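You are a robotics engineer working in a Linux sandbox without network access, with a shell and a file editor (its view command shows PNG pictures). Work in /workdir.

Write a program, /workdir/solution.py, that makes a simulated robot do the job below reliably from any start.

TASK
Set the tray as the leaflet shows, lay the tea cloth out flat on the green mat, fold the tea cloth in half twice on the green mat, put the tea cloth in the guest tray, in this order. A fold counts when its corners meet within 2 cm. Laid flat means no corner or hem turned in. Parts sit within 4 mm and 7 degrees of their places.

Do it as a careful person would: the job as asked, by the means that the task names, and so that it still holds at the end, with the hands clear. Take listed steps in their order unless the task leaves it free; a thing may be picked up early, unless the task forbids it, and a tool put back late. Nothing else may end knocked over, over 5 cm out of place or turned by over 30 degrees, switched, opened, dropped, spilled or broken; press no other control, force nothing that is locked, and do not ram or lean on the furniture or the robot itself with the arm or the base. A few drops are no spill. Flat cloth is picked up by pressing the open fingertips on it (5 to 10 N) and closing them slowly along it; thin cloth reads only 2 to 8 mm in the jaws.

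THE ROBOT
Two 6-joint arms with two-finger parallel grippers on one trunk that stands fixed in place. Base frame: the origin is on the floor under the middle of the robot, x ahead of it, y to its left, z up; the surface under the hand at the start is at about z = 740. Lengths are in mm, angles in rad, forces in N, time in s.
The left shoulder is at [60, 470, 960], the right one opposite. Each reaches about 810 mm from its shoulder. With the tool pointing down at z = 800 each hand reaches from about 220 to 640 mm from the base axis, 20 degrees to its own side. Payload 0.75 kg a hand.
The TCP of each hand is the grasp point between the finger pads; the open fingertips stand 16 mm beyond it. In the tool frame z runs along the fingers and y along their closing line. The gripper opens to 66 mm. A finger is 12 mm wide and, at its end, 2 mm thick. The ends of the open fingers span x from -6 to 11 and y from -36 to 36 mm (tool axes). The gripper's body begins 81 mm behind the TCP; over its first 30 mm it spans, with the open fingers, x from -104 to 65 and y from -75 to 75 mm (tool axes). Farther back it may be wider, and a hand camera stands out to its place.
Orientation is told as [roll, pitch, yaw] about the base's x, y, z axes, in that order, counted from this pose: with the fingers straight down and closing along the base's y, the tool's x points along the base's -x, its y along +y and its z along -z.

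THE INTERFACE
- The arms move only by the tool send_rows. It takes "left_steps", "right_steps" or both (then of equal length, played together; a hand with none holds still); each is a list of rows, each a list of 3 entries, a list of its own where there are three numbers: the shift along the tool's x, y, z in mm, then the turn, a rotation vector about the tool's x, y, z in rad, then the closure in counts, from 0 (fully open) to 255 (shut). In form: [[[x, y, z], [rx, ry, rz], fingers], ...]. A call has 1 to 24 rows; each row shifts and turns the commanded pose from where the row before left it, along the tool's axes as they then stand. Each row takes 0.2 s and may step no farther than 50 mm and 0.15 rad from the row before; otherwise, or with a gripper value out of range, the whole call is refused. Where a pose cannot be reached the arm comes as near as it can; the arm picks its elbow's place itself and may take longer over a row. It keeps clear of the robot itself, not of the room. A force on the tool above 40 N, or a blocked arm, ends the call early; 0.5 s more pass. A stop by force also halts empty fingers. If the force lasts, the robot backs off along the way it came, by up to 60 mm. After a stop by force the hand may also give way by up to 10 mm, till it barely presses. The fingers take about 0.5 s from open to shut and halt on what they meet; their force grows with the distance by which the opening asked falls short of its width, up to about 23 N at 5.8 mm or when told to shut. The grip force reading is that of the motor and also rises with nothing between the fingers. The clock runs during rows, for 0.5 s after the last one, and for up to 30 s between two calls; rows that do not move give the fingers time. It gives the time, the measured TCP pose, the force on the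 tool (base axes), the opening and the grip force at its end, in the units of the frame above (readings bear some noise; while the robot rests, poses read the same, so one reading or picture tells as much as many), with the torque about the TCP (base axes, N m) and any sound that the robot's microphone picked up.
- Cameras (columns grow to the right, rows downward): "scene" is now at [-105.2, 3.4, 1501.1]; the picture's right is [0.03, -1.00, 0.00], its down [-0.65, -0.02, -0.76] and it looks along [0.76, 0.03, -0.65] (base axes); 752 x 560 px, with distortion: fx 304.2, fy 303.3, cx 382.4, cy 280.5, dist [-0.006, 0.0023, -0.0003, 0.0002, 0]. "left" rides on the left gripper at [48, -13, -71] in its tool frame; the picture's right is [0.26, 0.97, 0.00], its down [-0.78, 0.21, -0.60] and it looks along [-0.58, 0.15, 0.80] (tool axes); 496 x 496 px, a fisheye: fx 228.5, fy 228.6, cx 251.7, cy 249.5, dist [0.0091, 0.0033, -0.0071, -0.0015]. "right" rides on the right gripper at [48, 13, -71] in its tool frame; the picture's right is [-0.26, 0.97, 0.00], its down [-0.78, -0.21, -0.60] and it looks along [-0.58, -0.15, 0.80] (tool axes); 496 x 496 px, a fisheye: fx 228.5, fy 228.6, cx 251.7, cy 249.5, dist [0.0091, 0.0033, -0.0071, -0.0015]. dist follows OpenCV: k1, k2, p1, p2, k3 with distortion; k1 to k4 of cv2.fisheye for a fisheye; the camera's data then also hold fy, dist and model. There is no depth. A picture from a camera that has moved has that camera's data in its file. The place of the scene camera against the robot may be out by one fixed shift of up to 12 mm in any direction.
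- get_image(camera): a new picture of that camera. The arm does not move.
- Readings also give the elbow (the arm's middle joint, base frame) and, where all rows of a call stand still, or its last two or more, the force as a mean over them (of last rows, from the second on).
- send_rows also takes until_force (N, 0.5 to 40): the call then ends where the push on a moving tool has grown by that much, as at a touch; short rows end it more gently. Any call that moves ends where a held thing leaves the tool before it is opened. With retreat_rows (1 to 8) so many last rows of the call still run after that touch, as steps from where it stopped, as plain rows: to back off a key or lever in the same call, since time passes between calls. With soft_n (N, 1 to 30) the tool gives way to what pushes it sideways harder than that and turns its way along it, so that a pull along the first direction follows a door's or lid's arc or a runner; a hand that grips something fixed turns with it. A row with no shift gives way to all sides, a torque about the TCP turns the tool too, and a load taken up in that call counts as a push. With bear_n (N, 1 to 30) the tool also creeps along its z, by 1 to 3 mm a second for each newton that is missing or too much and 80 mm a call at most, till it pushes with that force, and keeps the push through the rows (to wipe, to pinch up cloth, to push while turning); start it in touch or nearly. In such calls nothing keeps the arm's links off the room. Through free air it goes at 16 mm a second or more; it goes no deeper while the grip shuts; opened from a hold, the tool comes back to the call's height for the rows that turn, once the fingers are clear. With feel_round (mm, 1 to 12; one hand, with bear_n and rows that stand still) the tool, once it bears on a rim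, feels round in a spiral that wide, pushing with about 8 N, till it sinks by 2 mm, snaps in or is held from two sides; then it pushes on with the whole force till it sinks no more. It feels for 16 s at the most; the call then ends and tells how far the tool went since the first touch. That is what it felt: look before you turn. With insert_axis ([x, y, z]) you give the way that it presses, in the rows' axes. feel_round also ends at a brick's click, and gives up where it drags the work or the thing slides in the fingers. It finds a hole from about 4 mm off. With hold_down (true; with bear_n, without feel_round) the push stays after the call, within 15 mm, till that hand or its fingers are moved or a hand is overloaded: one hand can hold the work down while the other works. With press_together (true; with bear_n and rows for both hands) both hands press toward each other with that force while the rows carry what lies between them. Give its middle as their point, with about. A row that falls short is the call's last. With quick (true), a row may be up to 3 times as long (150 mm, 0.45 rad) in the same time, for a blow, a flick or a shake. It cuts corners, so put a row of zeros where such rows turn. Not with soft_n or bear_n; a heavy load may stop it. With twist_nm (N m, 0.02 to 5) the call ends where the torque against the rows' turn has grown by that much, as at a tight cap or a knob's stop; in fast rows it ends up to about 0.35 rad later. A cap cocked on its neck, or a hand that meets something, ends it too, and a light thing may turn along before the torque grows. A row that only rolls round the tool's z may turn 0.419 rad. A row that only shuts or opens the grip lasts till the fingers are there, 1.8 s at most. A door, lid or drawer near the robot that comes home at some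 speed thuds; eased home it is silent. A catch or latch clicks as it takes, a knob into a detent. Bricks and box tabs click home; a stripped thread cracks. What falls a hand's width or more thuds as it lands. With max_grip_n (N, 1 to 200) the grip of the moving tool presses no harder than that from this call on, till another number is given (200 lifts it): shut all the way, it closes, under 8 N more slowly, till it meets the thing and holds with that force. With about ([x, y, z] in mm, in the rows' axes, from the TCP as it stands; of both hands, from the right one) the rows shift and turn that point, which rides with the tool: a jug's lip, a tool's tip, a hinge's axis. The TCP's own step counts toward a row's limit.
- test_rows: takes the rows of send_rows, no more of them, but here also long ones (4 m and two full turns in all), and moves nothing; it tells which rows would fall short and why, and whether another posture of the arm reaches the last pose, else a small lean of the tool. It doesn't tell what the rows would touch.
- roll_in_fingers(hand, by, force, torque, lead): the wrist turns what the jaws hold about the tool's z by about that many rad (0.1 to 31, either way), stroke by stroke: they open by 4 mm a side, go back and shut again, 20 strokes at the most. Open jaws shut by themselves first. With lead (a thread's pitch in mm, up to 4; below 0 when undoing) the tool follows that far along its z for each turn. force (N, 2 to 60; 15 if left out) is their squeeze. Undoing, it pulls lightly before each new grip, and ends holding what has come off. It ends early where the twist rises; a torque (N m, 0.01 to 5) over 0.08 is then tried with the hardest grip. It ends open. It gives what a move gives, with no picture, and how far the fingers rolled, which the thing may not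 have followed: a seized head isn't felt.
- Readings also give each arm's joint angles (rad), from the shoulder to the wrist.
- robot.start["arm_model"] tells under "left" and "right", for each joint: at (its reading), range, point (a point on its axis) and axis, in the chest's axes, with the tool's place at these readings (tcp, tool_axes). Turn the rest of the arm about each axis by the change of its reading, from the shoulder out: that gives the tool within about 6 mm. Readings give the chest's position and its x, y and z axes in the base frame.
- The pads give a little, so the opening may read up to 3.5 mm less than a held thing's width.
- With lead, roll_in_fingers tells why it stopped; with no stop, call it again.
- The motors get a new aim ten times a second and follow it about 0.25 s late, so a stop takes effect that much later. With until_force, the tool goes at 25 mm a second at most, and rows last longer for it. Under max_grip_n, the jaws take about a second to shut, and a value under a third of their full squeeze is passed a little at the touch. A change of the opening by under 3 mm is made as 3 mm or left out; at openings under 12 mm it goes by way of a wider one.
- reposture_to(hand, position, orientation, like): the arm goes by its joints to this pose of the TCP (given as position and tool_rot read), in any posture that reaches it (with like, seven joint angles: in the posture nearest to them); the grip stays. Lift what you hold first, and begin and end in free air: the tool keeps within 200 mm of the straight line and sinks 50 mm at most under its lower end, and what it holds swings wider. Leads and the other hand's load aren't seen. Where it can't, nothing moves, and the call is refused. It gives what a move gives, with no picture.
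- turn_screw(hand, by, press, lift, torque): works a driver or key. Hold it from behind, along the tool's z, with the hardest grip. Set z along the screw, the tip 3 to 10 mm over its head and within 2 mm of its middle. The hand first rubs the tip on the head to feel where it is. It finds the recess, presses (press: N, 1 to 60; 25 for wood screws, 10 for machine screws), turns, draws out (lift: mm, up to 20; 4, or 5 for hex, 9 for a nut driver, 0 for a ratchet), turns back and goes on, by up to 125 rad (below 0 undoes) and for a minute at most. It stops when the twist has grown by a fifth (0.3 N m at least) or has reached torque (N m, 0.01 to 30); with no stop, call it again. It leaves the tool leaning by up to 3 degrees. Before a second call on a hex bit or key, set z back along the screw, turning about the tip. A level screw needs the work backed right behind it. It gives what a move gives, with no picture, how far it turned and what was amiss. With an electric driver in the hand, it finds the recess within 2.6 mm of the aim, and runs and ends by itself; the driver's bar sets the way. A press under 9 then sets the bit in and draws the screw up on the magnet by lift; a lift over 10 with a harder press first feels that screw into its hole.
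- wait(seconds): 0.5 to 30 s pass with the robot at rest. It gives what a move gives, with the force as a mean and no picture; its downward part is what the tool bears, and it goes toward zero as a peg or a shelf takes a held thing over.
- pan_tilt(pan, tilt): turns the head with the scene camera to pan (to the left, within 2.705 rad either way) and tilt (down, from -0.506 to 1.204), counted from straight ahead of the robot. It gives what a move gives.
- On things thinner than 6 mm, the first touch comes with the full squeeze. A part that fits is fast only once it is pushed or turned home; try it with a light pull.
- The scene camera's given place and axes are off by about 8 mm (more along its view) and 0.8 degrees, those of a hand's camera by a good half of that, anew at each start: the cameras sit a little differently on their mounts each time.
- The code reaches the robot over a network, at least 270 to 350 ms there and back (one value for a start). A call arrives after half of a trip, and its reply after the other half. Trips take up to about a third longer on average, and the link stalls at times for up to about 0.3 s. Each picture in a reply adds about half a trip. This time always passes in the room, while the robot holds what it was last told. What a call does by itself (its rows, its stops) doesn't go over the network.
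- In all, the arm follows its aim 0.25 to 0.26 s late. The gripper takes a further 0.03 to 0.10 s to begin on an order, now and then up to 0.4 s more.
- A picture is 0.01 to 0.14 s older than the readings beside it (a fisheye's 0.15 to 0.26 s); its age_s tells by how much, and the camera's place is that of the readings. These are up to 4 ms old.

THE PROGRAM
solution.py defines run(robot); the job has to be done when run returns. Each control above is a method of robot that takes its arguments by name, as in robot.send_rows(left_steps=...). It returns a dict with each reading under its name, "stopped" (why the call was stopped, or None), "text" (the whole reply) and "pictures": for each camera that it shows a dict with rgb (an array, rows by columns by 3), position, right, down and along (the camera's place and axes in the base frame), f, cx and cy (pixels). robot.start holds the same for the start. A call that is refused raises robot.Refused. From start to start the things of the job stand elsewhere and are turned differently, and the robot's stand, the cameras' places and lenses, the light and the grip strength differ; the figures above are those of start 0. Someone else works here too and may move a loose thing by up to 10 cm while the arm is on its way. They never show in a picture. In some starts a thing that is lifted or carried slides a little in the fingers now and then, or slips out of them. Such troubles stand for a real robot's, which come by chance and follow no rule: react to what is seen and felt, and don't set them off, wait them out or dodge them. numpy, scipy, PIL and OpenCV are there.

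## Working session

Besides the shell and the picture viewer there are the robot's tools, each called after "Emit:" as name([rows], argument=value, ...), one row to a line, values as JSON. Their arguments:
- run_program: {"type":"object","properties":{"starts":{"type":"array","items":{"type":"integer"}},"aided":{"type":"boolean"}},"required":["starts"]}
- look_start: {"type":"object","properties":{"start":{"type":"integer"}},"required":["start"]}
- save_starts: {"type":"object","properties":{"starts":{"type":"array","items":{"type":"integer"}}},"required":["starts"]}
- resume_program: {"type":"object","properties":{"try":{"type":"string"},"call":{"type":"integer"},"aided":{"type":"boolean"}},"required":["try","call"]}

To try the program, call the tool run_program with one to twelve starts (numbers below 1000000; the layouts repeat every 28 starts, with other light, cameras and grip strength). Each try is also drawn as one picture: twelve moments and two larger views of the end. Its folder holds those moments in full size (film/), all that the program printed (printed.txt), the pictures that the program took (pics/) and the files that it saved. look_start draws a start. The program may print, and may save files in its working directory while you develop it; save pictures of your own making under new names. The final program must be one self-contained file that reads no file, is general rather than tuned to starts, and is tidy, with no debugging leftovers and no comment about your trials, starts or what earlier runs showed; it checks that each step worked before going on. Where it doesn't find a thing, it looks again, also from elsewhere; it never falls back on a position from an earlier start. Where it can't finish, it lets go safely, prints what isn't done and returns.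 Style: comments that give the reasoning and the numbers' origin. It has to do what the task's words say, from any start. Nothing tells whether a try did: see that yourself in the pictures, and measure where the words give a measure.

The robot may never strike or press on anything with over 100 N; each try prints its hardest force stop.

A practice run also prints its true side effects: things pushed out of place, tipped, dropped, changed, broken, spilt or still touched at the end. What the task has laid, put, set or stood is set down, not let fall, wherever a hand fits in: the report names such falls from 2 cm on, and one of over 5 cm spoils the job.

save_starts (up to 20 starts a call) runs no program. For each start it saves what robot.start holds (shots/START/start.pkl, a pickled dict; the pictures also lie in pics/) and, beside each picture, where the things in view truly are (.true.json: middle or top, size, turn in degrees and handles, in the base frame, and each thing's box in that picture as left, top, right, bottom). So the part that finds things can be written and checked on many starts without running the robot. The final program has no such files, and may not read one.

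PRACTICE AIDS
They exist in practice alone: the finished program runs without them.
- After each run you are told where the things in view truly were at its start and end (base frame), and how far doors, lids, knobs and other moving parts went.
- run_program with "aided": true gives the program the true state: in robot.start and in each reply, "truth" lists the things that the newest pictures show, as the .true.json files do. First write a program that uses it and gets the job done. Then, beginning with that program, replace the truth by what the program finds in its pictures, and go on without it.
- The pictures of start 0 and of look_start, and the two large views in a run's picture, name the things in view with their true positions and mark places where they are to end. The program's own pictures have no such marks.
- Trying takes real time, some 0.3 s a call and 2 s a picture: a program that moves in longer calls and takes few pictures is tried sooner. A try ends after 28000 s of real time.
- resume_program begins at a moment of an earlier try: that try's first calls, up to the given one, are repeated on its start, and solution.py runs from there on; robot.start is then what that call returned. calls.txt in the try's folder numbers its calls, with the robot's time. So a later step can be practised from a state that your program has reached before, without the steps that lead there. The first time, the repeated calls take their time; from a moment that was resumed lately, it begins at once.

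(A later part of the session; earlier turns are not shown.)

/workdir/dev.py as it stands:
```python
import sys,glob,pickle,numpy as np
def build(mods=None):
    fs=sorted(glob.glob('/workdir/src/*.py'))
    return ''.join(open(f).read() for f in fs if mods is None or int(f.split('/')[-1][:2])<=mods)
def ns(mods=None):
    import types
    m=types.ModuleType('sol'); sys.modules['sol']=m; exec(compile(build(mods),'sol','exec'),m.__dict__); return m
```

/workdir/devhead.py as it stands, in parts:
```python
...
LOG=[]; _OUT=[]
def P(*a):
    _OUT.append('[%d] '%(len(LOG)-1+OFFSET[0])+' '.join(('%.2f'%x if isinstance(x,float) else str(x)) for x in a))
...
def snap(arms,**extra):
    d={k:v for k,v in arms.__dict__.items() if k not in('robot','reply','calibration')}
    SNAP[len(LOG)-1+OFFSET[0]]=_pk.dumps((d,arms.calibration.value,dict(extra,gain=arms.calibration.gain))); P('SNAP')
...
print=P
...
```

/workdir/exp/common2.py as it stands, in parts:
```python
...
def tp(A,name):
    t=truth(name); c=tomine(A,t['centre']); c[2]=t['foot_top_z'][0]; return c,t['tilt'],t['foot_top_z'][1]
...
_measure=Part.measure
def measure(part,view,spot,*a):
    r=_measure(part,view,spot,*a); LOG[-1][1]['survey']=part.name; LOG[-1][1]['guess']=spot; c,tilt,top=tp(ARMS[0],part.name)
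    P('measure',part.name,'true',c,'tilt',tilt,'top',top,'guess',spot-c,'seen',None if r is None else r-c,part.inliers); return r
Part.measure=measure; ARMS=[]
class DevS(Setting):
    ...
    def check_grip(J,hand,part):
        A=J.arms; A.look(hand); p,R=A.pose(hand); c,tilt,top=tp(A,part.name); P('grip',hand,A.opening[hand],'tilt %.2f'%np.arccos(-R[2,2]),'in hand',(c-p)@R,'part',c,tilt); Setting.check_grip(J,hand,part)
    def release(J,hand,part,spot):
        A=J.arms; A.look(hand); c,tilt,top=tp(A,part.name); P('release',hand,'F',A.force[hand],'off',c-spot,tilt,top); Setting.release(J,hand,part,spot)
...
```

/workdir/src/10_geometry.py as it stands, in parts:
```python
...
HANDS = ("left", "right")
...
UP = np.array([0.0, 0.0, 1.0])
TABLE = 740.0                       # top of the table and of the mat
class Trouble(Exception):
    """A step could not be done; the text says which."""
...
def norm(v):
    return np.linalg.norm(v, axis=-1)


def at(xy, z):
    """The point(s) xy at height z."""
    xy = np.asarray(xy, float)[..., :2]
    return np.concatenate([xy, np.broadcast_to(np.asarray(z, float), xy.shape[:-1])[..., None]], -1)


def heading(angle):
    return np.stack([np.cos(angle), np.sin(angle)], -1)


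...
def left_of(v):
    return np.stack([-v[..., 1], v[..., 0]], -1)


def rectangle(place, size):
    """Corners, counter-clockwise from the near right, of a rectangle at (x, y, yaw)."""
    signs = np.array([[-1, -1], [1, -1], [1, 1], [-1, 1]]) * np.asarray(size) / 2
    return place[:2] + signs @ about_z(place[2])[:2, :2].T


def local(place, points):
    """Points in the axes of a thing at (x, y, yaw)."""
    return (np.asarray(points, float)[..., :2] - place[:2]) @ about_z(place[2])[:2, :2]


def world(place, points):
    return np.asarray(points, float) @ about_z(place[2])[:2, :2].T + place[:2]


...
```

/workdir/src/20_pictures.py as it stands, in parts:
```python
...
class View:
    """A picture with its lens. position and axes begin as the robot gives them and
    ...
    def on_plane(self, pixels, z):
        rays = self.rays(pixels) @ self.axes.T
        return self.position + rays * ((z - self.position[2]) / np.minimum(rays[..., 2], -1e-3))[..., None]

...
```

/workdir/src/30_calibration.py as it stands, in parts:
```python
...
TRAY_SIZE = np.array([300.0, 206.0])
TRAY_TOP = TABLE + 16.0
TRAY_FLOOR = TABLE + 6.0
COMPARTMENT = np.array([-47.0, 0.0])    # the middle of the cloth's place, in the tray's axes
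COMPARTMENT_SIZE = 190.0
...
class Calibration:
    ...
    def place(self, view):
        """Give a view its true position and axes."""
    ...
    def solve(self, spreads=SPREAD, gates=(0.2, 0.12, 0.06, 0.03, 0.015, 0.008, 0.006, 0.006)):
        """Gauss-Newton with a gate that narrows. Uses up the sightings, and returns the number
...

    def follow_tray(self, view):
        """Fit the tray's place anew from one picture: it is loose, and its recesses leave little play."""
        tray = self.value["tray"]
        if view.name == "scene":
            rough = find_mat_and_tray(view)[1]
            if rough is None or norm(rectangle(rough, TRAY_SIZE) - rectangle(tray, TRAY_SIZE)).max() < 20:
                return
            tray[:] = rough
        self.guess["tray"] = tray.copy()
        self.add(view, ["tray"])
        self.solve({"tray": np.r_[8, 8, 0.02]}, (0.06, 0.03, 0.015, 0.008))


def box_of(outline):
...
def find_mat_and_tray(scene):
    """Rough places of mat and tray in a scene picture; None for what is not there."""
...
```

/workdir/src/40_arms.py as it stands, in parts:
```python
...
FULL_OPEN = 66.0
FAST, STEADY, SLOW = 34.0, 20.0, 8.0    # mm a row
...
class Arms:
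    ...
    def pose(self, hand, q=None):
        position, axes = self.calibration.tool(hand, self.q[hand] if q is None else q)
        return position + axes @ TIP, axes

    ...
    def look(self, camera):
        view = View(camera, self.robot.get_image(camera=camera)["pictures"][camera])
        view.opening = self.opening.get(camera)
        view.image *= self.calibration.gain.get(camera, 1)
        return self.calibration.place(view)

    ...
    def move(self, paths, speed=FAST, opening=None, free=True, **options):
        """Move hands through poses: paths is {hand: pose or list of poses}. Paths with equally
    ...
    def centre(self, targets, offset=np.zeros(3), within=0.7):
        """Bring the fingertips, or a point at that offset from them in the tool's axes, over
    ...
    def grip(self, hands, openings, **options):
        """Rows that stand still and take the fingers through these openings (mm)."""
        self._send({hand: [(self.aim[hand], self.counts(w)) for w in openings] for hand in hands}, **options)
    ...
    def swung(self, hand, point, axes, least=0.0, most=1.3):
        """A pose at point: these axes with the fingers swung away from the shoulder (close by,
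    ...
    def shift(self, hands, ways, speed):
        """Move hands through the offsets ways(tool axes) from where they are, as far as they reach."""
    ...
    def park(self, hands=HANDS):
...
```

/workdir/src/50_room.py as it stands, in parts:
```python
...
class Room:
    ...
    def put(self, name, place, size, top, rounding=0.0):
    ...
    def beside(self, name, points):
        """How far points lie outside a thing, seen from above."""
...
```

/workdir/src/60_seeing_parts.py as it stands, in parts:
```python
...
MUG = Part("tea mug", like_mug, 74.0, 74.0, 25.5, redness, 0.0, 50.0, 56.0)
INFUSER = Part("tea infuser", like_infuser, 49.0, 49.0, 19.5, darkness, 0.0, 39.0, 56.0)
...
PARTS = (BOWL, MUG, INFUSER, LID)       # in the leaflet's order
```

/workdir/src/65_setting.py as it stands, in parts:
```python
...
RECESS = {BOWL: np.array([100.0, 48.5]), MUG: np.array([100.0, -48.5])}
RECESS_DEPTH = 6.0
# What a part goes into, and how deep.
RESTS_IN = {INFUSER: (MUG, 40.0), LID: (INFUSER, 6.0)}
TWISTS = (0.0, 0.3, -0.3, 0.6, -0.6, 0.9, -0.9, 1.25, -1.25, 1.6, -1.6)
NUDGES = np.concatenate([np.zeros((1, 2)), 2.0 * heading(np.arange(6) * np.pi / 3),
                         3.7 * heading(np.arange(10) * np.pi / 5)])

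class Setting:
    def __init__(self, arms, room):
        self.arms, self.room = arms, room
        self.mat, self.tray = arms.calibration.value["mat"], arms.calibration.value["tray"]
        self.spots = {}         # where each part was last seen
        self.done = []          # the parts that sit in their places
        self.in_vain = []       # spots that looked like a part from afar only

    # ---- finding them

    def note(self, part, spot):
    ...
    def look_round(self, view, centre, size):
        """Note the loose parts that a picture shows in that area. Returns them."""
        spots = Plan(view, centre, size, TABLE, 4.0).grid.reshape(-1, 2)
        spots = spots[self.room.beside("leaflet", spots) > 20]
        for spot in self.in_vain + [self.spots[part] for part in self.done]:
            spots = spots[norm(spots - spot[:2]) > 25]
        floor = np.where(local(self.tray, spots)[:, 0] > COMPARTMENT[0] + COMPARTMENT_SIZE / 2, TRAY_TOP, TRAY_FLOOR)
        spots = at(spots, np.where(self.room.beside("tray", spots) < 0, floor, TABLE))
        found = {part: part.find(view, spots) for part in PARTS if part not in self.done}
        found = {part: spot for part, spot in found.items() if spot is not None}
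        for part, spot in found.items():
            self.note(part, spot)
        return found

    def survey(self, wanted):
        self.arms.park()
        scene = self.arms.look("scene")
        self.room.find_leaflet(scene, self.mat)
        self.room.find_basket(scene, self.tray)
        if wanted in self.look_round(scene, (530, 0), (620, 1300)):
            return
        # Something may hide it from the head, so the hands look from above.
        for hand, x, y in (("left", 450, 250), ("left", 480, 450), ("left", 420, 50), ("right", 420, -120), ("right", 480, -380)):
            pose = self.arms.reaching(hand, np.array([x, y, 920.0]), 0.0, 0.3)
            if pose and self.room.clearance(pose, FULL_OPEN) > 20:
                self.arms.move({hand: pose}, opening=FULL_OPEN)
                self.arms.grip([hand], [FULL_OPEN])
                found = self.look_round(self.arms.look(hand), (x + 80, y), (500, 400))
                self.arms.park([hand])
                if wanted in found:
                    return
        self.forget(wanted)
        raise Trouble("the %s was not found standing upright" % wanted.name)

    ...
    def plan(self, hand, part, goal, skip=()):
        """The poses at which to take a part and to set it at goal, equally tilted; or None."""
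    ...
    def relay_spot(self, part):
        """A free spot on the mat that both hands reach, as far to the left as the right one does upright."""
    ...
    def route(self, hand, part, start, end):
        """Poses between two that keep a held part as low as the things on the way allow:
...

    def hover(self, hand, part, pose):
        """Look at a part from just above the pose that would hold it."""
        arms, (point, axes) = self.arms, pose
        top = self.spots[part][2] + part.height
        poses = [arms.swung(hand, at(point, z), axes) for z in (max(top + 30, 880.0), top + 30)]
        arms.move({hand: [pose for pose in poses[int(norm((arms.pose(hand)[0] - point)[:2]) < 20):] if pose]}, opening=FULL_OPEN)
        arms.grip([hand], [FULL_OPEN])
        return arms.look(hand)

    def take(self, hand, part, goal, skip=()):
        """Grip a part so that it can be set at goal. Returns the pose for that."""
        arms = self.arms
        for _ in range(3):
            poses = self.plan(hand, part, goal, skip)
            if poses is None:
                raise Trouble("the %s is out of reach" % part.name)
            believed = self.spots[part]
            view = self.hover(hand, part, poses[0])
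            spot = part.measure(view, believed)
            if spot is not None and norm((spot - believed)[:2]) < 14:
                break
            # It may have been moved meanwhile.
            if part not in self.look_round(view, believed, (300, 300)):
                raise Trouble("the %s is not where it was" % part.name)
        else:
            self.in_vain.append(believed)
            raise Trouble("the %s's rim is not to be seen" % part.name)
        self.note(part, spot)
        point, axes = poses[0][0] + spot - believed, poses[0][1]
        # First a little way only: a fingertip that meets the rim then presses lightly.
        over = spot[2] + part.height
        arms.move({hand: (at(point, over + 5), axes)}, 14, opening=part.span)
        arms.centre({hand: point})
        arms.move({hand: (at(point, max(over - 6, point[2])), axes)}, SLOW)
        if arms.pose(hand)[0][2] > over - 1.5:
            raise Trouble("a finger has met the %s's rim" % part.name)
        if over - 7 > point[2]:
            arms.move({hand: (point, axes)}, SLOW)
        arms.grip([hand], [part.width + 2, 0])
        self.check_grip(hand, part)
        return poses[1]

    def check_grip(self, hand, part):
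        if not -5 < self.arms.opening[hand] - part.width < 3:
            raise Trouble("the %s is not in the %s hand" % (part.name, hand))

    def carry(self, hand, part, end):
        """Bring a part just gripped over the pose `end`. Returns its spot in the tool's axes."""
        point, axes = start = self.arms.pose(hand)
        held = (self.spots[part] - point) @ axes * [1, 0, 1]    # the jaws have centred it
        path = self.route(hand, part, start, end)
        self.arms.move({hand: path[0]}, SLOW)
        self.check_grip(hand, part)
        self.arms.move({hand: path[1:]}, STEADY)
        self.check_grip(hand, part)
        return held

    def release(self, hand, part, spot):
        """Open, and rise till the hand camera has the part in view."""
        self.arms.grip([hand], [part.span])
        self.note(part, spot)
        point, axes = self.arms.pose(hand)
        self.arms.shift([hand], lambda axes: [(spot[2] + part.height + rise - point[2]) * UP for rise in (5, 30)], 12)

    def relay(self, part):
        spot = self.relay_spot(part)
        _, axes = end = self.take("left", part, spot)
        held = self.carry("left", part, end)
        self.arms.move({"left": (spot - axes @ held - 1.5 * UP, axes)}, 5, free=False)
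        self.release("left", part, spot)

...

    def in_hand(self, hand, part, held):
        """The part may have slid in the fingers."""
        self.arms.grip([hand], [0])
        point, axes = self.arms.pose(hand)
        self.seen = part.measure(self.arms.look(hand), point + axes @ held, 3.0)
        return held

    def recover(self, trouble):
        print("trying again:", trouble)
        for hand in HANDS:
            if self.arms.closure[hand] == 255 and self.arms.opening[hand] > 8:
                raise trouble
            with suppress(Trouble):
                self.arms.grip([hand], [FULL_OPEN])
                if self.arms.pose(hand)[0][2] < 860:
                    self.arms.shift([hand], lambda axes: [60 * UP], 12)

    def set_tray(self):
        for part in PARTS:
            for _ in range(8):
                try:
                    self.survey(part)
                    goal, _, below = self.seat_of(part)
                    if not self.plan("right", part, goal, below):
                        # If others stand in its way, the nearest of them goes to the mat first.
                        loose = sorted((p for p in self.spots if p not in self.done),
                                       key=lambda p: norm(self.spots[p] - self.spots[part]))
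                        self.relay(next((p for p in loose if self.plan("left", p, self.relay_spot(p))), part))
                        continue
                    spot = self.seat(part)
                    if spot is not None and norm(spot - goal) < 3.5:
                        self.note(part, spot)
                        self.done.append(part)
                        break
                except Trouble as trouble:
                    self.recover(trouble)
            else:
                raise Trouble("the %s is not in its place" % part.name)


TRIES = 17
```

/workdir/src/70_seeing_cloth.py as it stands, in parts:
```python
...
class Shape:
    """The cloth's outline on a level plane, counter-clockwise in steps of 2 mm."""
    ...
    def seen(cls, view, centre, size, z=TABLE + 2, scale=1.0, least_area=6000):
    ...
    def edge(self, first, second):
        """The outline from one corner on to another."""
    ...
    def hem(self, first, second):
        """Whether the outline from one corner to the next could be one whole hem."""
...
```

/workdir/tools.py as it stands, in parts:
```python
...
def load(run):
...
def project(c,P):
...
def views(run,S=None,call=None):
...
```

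```bash
cd /workdir && cat > sub.py <<'EOF'
def sub(p,*pairs):
    s=open(p).read()
    for a,b in pairs:
        assert s.count(a)==1,(p,a,s.count(a)); s=s.replace(a,b)
    open(p,'w').write(s)
def cut(p,a,b,new):
    "replace from a up to (not including) b"
    s=open(p).read(); assert s.count(a)==1,(p,a,s.count(a)); i=s.index(a); j=s.index(b,i+1) if b else len(s); open(p,'w').write(s[:i]+new+s[j:])
EOF
python3 - <<'EOF'
from sub import *
sub('src/30_calibration.py',
 ('''            rough = find_mat_and_tray(view)[1]
            if rough is None or norm(rectangle(rough, TRAY_SIZE) - rectangle(tray, TRAY_SIZE)).max() < 20:
                return
''','''            rough = find_mat_and_tray(view)[1]      # good to 15 mm
            if rough is None or norm(rectangle(rough, TRAY_SIZE) - rectangle(tray, TRAY_SIZE)).max() < 22:
                return
'''))
p='src/65_setting.py'
sub(p,('RECESS_DEPTH = 6.0\n','RECESS_DEPTH = 6.0          # down to the tray\'s floor\n'),
 ('''NUDGES = np.concatenate([np.zeros((1, 2)), 2.0 * heading(np.arange(6) * np.pi / 3),
                         3.7 * heading(np.arange(10) * np.pi / 5)])''','''NUDGES = np.concatenate([np.zeros((1, 2)), 1.7 * heading(np.arange(6) * np.pi / 3),
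                         3.2 * heading(np.arange(10) * np.pi / 5)])'''),
 ('''        self.in_vain = []       # spots that looked like a part from afar only
''','''        self.in_vain = []       # spots that looked like a part from afar only
        self.way_back = []      # the poses by which a held part has come
'''),
 ('''floor = np.where(local(self.tray, spots)[:, 0] > COMPARTMENT[0] + COMPARTMENT_SIZE / 2, TRAY_TOP, TRAY_FLOOR)
        spots = at(spots, np.where(self.room.beside("tray", spots) < 0, floor, TABLE))''','''spots = at(spots, np.where(self.room.beside("tray", spots) < 0, TRAY_FLOOR, TABLE))'''),
 ('''    def survey(self, wanted):
        self.arms.park()
        scene = self.arms.look("scene")
''','''    def follow_tray(self, view):
        """The parts that sit in the tray have moved with it."""
        before = self.tray.copy()
        self.arms.calibration.follow_tray(view)
        self.room.put("tray", self.tray, TRAY_SIZE, TRAY_TOP)
        for part in self.done:
            self.note(part, at(world(self.tray, local(before, self.spots[part])), self.spots[part][2]))

    def survey(self, wanted):
        self.arms.park()
        scene = self.arms.look("scene")
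        self.follow_tray(scene)
'''))
cut(p,'    def hover(self','    def take(','''    def hover(self, hand, pose, top):
        """Look down from just above a pose, at something whose top is so high."""
        arms, (point, axes) = self.arms, pose
        poses = [arms.swung(hand, at(point, z), axes) for z in (max(top + 30, 880.0), top + 30)]
        if norm((arms.pose(hand)[0] - point)[:2]) < 20:
            poses = poses[1:]
        elif arms.pose(hand)[0][2] < 870:
            poses.insert(0, arms.swung(hand, at(arms.pose(hand)[0], 880.0), arms.pose(hand)[1]))
        if not poses[-1]:
            raise Trouble("the %s hand can't reach %s" % (hand, point.round()))
        arms.move({hand: [pose for pose in poses if pose]}, opening=FULL_OPEN)
        arms.grip([hand], [FULL_OPEN])
        return arms.look(hand)

''')
sub(p,('''            view = self.hover(hand, part, poses[0])
            spot = part.measure(view, believed)
            if spot is not None and norm((spot - believed)[:2]) < 14:
                break
''','''            view = self.hover(hand, poses[0], believed[2] + part.height)
            found = part.measure(view, believed)
            if found:
                break
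'''),
('''        self.note(part, spot)
        point, axes = poses[0][0] + spot - believed, poses[0][1]
''','''        spot = found[0]
        self.note(part, spot)
        point, axes = arms.swung(hand, poses[0][0] + spot - believed, poses[0][1], most=0.1) or poses[0]
'''),
('''        arms.grip([hand], [part.width + 2, 0])
''','''        self.way_back = [(point, axes)]
        arms.grip([hand], [part.width + 2, 0])
'''),
('if not -5 < self','if not -7 < self'))
cut(p,'    def carry(self','    def release(','''    def in_hand(self, hand, part, held):
        """A part's spot in the tool's axes as the hand camera shows it; None if it doesn't."""
        self.arms.grip([hand], [0])
        point, axes = self.arms.pose(hand)
        found = part.measure(self.arms.look(hand), point + axes @ held, rise=6.0)
        return found and (found[0] - point) @ axes

    def carry(self, hand, part, end):
        """Bring a part just gripped over the pose `end`. Returns its spot in the tool's axes."""
        point, axes = start = self.arms.pose(hand)
        held = (self.spots[part] - point) @ axes * [1, 0, 1]    # the jaws have centred it
        before = self.in_hand(hand, part, held)
        path = self.route(hand, part, start, end)
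        self.way_back += path
        self.arms.move({hand: path[0]}, SLOW)
        self.check_grip(hand, part)
        self.arms.move({hand: path[1:]}, STEADY)
        self.check_grip(hand, part)
        # It may have slid in the fingers. So close, the rim is measured with a bias; the change has none.
        after = self.in_hand(hand, part, held)
        if before is not None and after is not None and norm(after - before) > 1.5:
            held += (after - before) * [1, 0, 1]
        return held

''')
sub(p,('''        self.arms.grip([hand], [part.span])
        self.note''','''        self.arms.grip([hand], [part.span])
        self.way_back = []
        self.note'''))
cut(p,'    def relay(self','    def recover(','''    def relay(self, hand, part):
        spot = self.relay_spot(part)
        _, axes = end = self.take(hand, part, spot)
        held = self.carry(hand, part, end)
        self.arms.move({hand: (spot - axes @ held - 1.5 * UP, axes)}, 5, free=False)
        self.release(hand, part, spot)

    def seat_of(self, part):
        """The spot at which a part belongs, how deep it sinks in there, and the things under it."""
        if part in RECESS:
            return at(world(self.tray, RECESS[part]), TRAY_FLOOR), RECESS_DEPTH, ["tray"]
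        below, depth = RESTS_IN[part]
        return self.spots[below] + (below.height - depth) * UP, depth, ["tray", MUG.name, INFUSER.name]

    def sits(self, part, view):
        """Whether a picture shows a part in its place. Left on a recess's edge, it is 3 mm too
        high at least, and leans by 9 degrees."""
        self.follow_tray(view)
        goal = self.seat_of(part)[0]
        found = part.measure(view, goal, rise=6.0, lean=0.2)
        if found and norm((found[0] - goal)[:2]) < 3.5 and found[0][2] - goal[2] < 2 and found[1] < 0.08:
            self.note(part, at(found[0], goal[2]))
            return True
        return False

    def seat(self, part, pose):
        """Set a part in its place, where the hand will have that pose. Returns whether it sits."""
        arms, hand = self.arms, "right"
        goal, depth, below = self.seat_of(part)
        self.follow_tray(self.hover(hand, pose, max(goal[2] + depth, TRAY_TOP + 30)))
        goal = self.seat_of(part)[0]
        _, axes = end = self.take(hand, part, goal, below)
        held = self.carry(hand, part, end)

        def lower(xy, height, **options):
            """Take the part's underside to that height over its seat. Returns how far it stays above that."""
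            arms.move({hand: (at(xy, goal[2] + height) - axes @ held, axes)}, 4, **options)
            point, turned = arms.pose(hand)
            return (point + turned @ held)[2] - goal[2] - height

        # Sliding it in under load would shift the tray, so it is lifted between the tries.
        for nudge in NUDGES[:TRIES]:
            xy = goal[:2] + nudge
            if nudge.any():
                lower(xy, depth + 8)
            lower(xy, depth + 2.5)
            arms.centre({hand: xy}, held, 0.4)
            if lower(xy, depth - 6, free=False) < 3:
                break
            self.check_grip(hand, part)
        else:
            raise Trouble("the %s would not go into its place" % part.name)
        if depth > 8:
            lower(xy, 0.0, free=False)
        self.release(hand, part, goal)
        arms.grip([hand], [FULL_OPEN])
        return self.sits(part, arms.look(hand))

''')
cut(p,'    def recover(',None,'''    def recover(self, trouble):
        """Take a part that is still held back the way it came, and free the hands."""
        print("trying again:", trouble)
        arms = self.arms
        for hand in HANDS:
            if self.way_back and arms.closure[hand] == 255 and arms.opening[hand] > 8:
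                here = np.argmin([norm((point - arms.pose(hand)[0])[:2]) for point, _ in self.way_back[::-1]])
                with suppress(Trouble):
                    arms.move({hand: self.way_back[::-1][here:]}, 12, free=False)
            with suppress(Trouble):
                arms.grip([hand], [FULL_OPEN])
                if arms.pose(hand)[0][2] < 860:
                    arms.shift([hand], lambda axes: [60 * UP], 12)
        self.way_back = []

    def step(self, part):
        """Look, and bring a part one step nearer to its place. Returns whether it sits there."""
        self.survey(part)
        goal, _, below = self.seat_of(part)
        poses = self.plan("right", part, goal, below)
        if poses and part in RECESS and self.room.beside("tray", self.spots[part]) < 0:
            self.relay("right", part)       # it may lean there, and would keep that in the fingers
        elif poses:
            return self.seat(part, poses[1])
        else:
            # If others stand in its way, the nearest of them goes to the mat first.
            loose = sorted((p for p in self.spots if p not in self.done), key=lambda p: norm(self.spots[p] - self.spots[part]))
            self.relay("left", next((p for p in loose if self.plan("left", p, self.relay_spot(p))), part))
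        return False

    def set_tray(self):
        for part in PARTS:
            for _ in range(9):
                try:
                    if self.step(part):
                        self.done.append(part)
                        break
                except Trouble as trouble:
                    self.recover(trouble)
            else:
                raise Trouble("the %s is not in its place" % part.name)


TRIES = 17
''')
cut('exp/common2.py','def measure(','Part.measure=measure','''def measure(part,view,spot,rise=1.0,lean=0.02):
    r=_measure(part,view,spot,rise,lean); LOG[-1][1]['survey']=part.name; LOG[-1][1]['guess']=spot; LOG[-1][1]['mode']=(rise,lean); c,tilt,top=tp(ARMS[0],part.name); c[2]=(c[2]+top-part.height)/2
    P('measure',part.name,(rise,lean),'true',c,'tilt',tilt,'guess',spot-c,'seen',r and (r[0]-c,round(np.degrees(r[1]))),part.inliers)
    if FALLBACK and norm(c-spot)<20 and (r is None or (norm(r[0]-c)>(5 if rise>1 else 4) or lean>.1)): return c,np.radians(tilt)
    return r
FALLBACK=True
''')
EOF
```

```text
(no output)
```

```bash
cd /workdir && cat > cs.py <<'EOF'
"cached cloth surveys: list of (tag, view, true corners, calibration values, things)"
import sys,os,glob,pickle; from tools import *
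import dev
S=dev.ns()
def surveys(runs):
    out=[]
    for rn in runs:
        f=f'/tmp/cs_{rn}.pkl'
        if not os.path.exists(f):
            rows=[]
            for d in sorted(glob.glob(f'runs/{rn}_start*')):
                if not os.path.exists(d+'/out.txt') or 'SURVEY' not in open(d+'/out.txt').read(): continue
                run=d[5:]+'/'; V,c,_=views(run,S); L=load(run); last=None; sn=pickle.load(open(d+'/snap.pkl','rb'))
                for i,v in V.items():
                    if i not in sn or v.name!='scene' or 'tea cloth' not in v.truth: continue
                    T=v.truth; C=np.array(T['tea cloth']['own_corners'],float)
                    if last is not None and abs(C-last).max()<3: continue
                    last=C.copy(); C[:,:2]=S.world(c.value['mat'],C[:,:2]-T['green mat']['top'][:2])
                    d2=dict(v.__dict__); d2['image']=np.clip(v.image,0,255).astype(np.float16)
                    rows.append((f'{run[:3]}/{run[9:-1]}:{i} {L[i][1]["survey"]}',d2,C,c.value,pickle.loads(sn[i])[2]['things'],T['tea cloth']['lies_open']))
            pickle.dump(rows,open(f,'wb'))
        for tag,d2,C,val,things,op in pickle.load(open(f,'rb')):
            v=S.View.__new__(S.View); v.__dict__.update(d2); v.image=v.image.astype(np.float32); out.append((tag,v,C,val,things,op))
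    return out
EOF
cat > t18.py <<'EOF'
from cs import *
np.set_printoptions(precision=2,suppress=True,linewidth=200)
rows=[]
for tag,v,C,val,things,op in surveys(['083','084']):
    if op<.38 or C[:,2].max()>800: continue
    sh=S.Shape.seen(v,val['mat'][:2],(560,1300))
    if sh is None: continue
    Q=v.on_plane(v.project(C),742)[:,:2]
    for c in sh.corners: rows.append((S.norm(Q-c.tip).min(),abs(c.striped),c.angle,c.blunt,op))
R=np.array(rows); print(len(R)); true=R[:,0]<16; near=(R[:,0]>=16)&(R[:,0]<32); false=R[:,0]>=32
def show(n,m): print('%-28s'%n,(m&true).sum(),(m&near).sum(),(m&false).sum())
for st in (1,0):
    for lo,hi in ((0,.85),(.85,1.2),(1.2,1.75),(1.75,2.0),(2,3)):
        for b0,b1 in ((0,4),(4,7),(7,99)):
            m=(R[:,1]==st)&(R[:,2]>=lo)&(R[:,2]<hi)&(R[:,3]>=b0)&(R[:,3]<b1)&(R[:,4]<.93)
            if m.any(): show(f'st{st} a{lo}-{hi} b{b0}',m)
EOF
time timeout 550 python3 t18.py 2>&1
```

```text
674
st1 a0.85-1.2 b4             6 0 0
st1 a0.85-1.2 b7             11 0 0
st1 a1.2-1.75 b0             48 3 5
st1 a1.2-1.75 b4             97 6 19
st1 a1.2-1.75 b7             11 3 3
st1 a1.75-2.0 b0             8 2 8
st0 a0-0.85 b7               10 1 3
st0 a0.85-1.2 b4             6 2 1
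st0 a0.85-1.2 b7             17 2 8
st0 a1.2-1.75 b0             9 4 9
st0 a1.2-1.75 b4             25 2 9
st0 a1.2-1.75 b7             4 2 4
st0 a1.75-2.0 b0             2 4 17
st0 a1.75-2.0 b4             3 3 8
st0 a2-3 b0                  9 18 110
st0 a2-3 b4                  0 0 3
real	0m21.781s
user	0m19.843s
sys	0m2.264s
```

```bash
cd /workdir && cat > t19.py <<'EOF'
from cs import *
np.set_printoptions(precision=2,suppress=True,linewidth=200)
X=[];Y=[];G=[];tags=[]
for tag,v,C,val,things,op in surveys(['083','084']):
    if op<.38 or op>.93 or C[:,2].max()>800 or 'fold' in tag or 'first' in tag or 'second' in tag or 'into' in tag: continue
    sh=S.Shape.seen(v,val['mat'][:2],(560,1300))
    if sh is None: continue
    Q=v.on_plane(v.project(C),742)[:,:2]; tags.append(tag)
    for a in sh.corners:
        for b in sh.corners:
            line=a.tip-b.tip
            if S.norm(line)<140 or (sh.outline.mean(0)-a.tip)@S.left_of(line)>0: continue
            da,db=S.norm(Q-a.tip),S.norm(Q-b.tip); y=da.min()<20 and db.min()<20 and (da.argmin()-db.argmin())%2==1
            L=2*(len(sh.edge(a,b))-1); ch=S.norm(line)
            X.append([1,abs(a.striped)+abs(b.striped),a.striped*b.striped==-1,a.striped*b.striped==1,int(a.angle<1.75)+int(b.angle<1.75),int(a.angle>2)+int(b.angle>2),int(a.angle<1.2)+int(b.angle<1.2),sh.hem(a,b),max(ch-300,0)/20,max(290-ch,0)/50,max(L-320,0)/50,max(285-L,0)/50]); Y.append(y); G.append(len(tags)-1)
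X=np.array(X,float);Y=np.array(Y,float);G=np.array(G); w=np.zeros(X.shape[1])
for _ in range(30):
    p=1/(1+np.exp(-X@w)); w+=np.linalg.solve(X.T*(p*(1-p))@X+.5*np.eye(len(w)),X.T@(Y-p)-.5*w)
print(dict(zip('1 st cons incons sharp blunt acute hem long short Llong Lshort'.split(),w.round(2))),len(Y),Y.sum())
s=X@w; ok=0;n=0
for g,t in enumerate(tags):
    m=G==g
    if not m.any(): continue
    best=s[m].argmax(); n+=Y[m].any(); ok+=Y[m][best]
    if not Y[m][best]: print(t,'best %.1f'%s[m][best],'have',Y[m].sum(),s[m][Y[m]>0])
print(ok,n,len(tags))
for lo,hi in((-9,-3),(-3,-2),(-2,-1),(-1,0),(0,1),(1,9)): m=(s>lo)&(s<=hi); print(lo,hi,m.sum(),Y[m].mean())
EOF
time timeout 550 python3 t19.py 2>&1
```

```text
{'1': np.float64(-3.48), 'st': np.float64(0.84), 'cons': np.float64(-0.3), 'incons': np.float64(-0.65), 'sharp': np.float64(1.61), 'blunt': np.float64(-0.67), 'acute': np.float64(0.09), 'hem': np.float64(0.74), 'long': np.float64(-1.09), 'short': np.float64(-0.53), 'Llong': np.float64(-3.07), 'Lshort': np.float64(0.01)} 922 186.0
083/1:50 out_of best -0.6 have 0.0 []
083/1:66 draw_o best -1.2 have 0.0 []
083/1:303 hang_a best 0.2 have 1.0 [-0.6]
083/14:52 out_of best -0.3 have 0.0 []
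083/14:73 hang_a best 0.8 have 0.0 []
083/16:48 out_of best 0.1 have 0.0 []
083/16:66 draw_o best 0.2 have 0.0 []
083/16:167 hang_a best 1.7 have 0.0 []
083/16:193 hang_a best 0.0 have 1.0 [-1.29]
083/16:220 hang_a best 0.1 have 1.0 [-1.08]
083/17:47 out_of best 0.0 have 0.0 []
083/18:132 hang_a best 1.8 have 1.0 [1.19]
083/2:70 draw_o best 1.6 have 0.0 []
083/21:48 out_of best 1.2 have 0.0 []
083/21:67 hang_a best 1.1 have 2.0 [-0.58  0.95]
083/22:49 out_of best -1.7 have 2.0 [-2.27 -3.09]
083/26:48 out_of best 1.1 have 0.0 []
083/26:62 recove best 0.1 have 0.0 []
083/26:84 hang_a best 1.2 have 1.0 [0.56]
083/26:113 hang_a best 1.2 have 1.0 [0.81]
083/8:131 stroke best 1.8 have 1.0 [1.7]
083/9:49 out_of best -1.1 have 0.0 []
084/21:116 hang_a best -0.1 have 0.0 []
084/21:142 hang_a best 0.3 have 2.0 [-0.28 -0.25]
084/21:166 hang_a best 0.9 have 2.0 [-0.57 -2.03]
084/43:72 hang_a best -2.2 have 0.0 []
084/43:121 hang_a best 1.8 have 2.0 [1.27 1.16]
084/9:48 out_of best 1.4 have 2.0 [-4.23 -1.29]
084/9:82 hang_a best 1.7 have 2.0 [-0.45 -1.13]
084/9:134 hang_a best 0.2 have 1.0 [-0.38]
084/9:161 hang_a best 0.1 have 1.0 [0.01]
084/9:185 hang_a best -0.5 have 2.0 [-1.57 -3.21]
64.0 81 96
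-9 -3 304 0.01644736842105263
-3 -2 93 0.06451612903225806
-2 -1 72 0.1388888888888889
-1 0 82 0.4024390243902439
0 1 63 0.5238095238095238
1 9 114 0.868421052631579
real	0m12.241s
user	0m11.179s
sys	0m1.549s
```

```bash
cd /workdir && grep -A14 "> second_fold" runs/084_start14/out.txt | grep -v SNAP | cut -c1-260; cat t9.py; grep -h "in hand" runs/08[0-3]*/out.txt | cut -c1-200; for s in 18 21; do grep -B6 "trying again" runs/084_start$s/out.txt | grep -v SNAP | cut -c1-200; done
```

```text
[137] > second_fold
[143] press ('l', 'x -3.2 y 0.1 z 2.5 roll 0.5 tilt 44 F 3 up -2')
[153] picked tips [[363, -140, 842], [436, -165, 747]] w [1.9, 3.8] C [[466, -180, 764], [459, -172, 762], [458, 103, 747], [469, 89, 741]] [11, 18, 269, 275] 846.00
[153] tilt 0.76 in hand [[-23.0, 6.0, -15.0], [-30.0, 1.0, -22.0]]
[160] foot goal [ 478.7 -104.5   -0. ] seen [ 443.  -120.9   -0. ] -0.01 true [[467, 45, 898], [463, 51, 897], [444, -123, 741], [444, -122, 743]] [7, 1, 169, 175]
[163] corners seen [[444.0, -104.0], [438.0, -107.0]] true [[444, -67, 857], [440, -60, 856], [446, -106, 741], [445, -105, 743]] [8, 1, 38, 46]
[173] SURVEY second_fold t 467 area 0.25 box 162 158 0.27 762.00 [[442, -112, 742], [440, -106, 759], [445, -106, 741], [445, -106, 743]] [6, 0, 7, 5, 7, 5]
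[173] Traceback (most recent call last):
  File "solution.py", line 2336, in go
    try: f(Rec(robot))
         ~^^^^^^^^^^^^
  File "solution.py", line 2445, in run
    J.fold_and_stow(); P('DONE',gaps(),local(J.tray,J.survey().place)-COMPARTMENT)
    ~~~~~~~~~~~~~~~^^
from tools import *
import dev
S=dev.ns(); np.set_printoptions(precision=0,suppress=True,linewidth=200); ims=[]
for run,a,b,o in (('083_start21/',219,235,0),('083_start26/',186,202,0),('083_start22/',191,234,0),('082_start22/',2,18,148)):
    V,c,_=views(run,S); L=load(run); A=S.Arms.__new__(S.Arms); A.calibration=c; A.q={};A.opening={};A.force={}
    for i,(n,k,r) in enumerate(L[:b+1]):
        if 'left_position' in r: A._read(r)
        if i in V:
            T=V[i].truth
            if 'green mat' in T: m=T['green mat']['top'][:2]
            if i>=a and 'tea cloth' in T:
                C=np.array(T['tea cloth']['own_corners'],float); C[:,:2]=S.world(c.value['mat'],C[:,:2]-m); C=C[np.sort(np.argsort(C[:,1])[:2])]
                print(run,i+o,V[i].name,C.round().tolist(),'K',A.pose('left')[0],A.opening['left'],'S',A.pose('right')[0],A.opening['right'])
                if V[i].name=='right':
                    v=V[i]; P=C.mean(0)+[-40,10,25]; d=S.unit(P-v.position); ex=S.unit(np.cross(d,[0,0,1])); ey=np.cross(d,ex); g=np.mgrid[-90:90:.3,-90:90:.3]
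                    im=(255*(np.clip(v.colours(P+g[1][...,None]*ex+g[0][...,None]*ey),0,255)/255)**.6).astype(np.uint8)
                    for q in C:
                        u=q-v.position; u=u*S.norm(P-v.position)/(u@d)+v.position-P; cv2.circle(im,(int((u@ex+90)/.3),int((u@ey+90)/.3)),4,(255,0,0),1)
                    ims.append(im)
sheet(ims,3,'a')
[166] tilt 0.48 in hand [[-15.0, 2.0, -23.0], [-29.0, -9.0, -22.0]]
[235] tilt 0.80 in hand [[-18.0, 1.0, -3.0], [17.0, 7.0, 7.0]]
[234] tilt 0.48 in hand [[-34.0, 1.0, -10.0], [-14.0, -2.0, -36.0]]
[202] tilt 0.84 in hand [[-7.0, 0.0, -25.0], [-12.0, -26.0, -15.0]]
[46] press ('l', 'x -1.8 y 2.1 z 0.6 roll 0.9 tilt 18 F 5 up -6')
[50] SURVEY out_of_basket t 94 area 0.58 box 241 340 0.59 778.00 [[282, 212, 741], [480, -9, 741], [439, 273, 757], [389, 358, 745]] [297, 99, 181, 285, 168, 378]
[50] > hang_and_lay True True {'left': [278.0, 210.0], 'right': [476.0, -8.0]}
[61] STOP stopped in row 5 (right hand): the held thing left the tool; the commanded pose is now the measured one
[61] > recover a move was stopped in row 5 (right hand): the held thing left the tool
[61] trying again: a move was stopped in row 5 (right hand): the held thing left the tool
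[66] SURVEY recover t 130 area 0.57 box 238 340 0.57 776.00 [[273, 211, 755], [459, -7, 744], [439, 273, 757], [389, 359, 745]] [287, 99, 188, 281, 177, 373]
[66] > hang_and_lay True True {'left': [280.0, 211.0], 'right': [458.0, -5.0]}
[79] pinched [2.9, 0.0]
[89] pinched [2.0]
[89] > recover the tea cloth can't be lifted from where it is held
[89] trying again: the tea cloth can't be lifted from where it is held
--
[147] pinched [2.3, 2.3]
[158] SURVEY hang_and_lay t 365 area 0.85 box 299 292 0.86 762.00 [[325, -130, 741], [547, -112, 750], [584, 172, 741], [312, 157, 752]] [223, 272, 287, 286, 398, 357]
[158] > hang_and_lay True True {'left': [325.0, -133.0], 'right': [551.0, -110.0]}
[173] pinched [2.3, 2.6]
[173] > recover the tea cloth can't be lifted from where it is held
[173] trying again: the tea cloth can't be lifted from where it is held
[62] pinched [3.6, 2.4]
[74] SURVEY hang_and_lay t 160 area 0.47 box 248 239 0.52 775.00 [[315, 64, 753], [336, -196, 741], [546, -90, 741], [415, 76, 743]] [261, 211, 101, 235, 278, 283]
[74] > hang_and_lay True True {'left': [322.0, 59.0], 'right': [334.0, -195.0]}
[86] pinched [4.6, 3.4]
[86] > recover the tea cloth can't be lifted from where it is held
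[86] trying again: the tea cloth can't be lifted from where it is held
```

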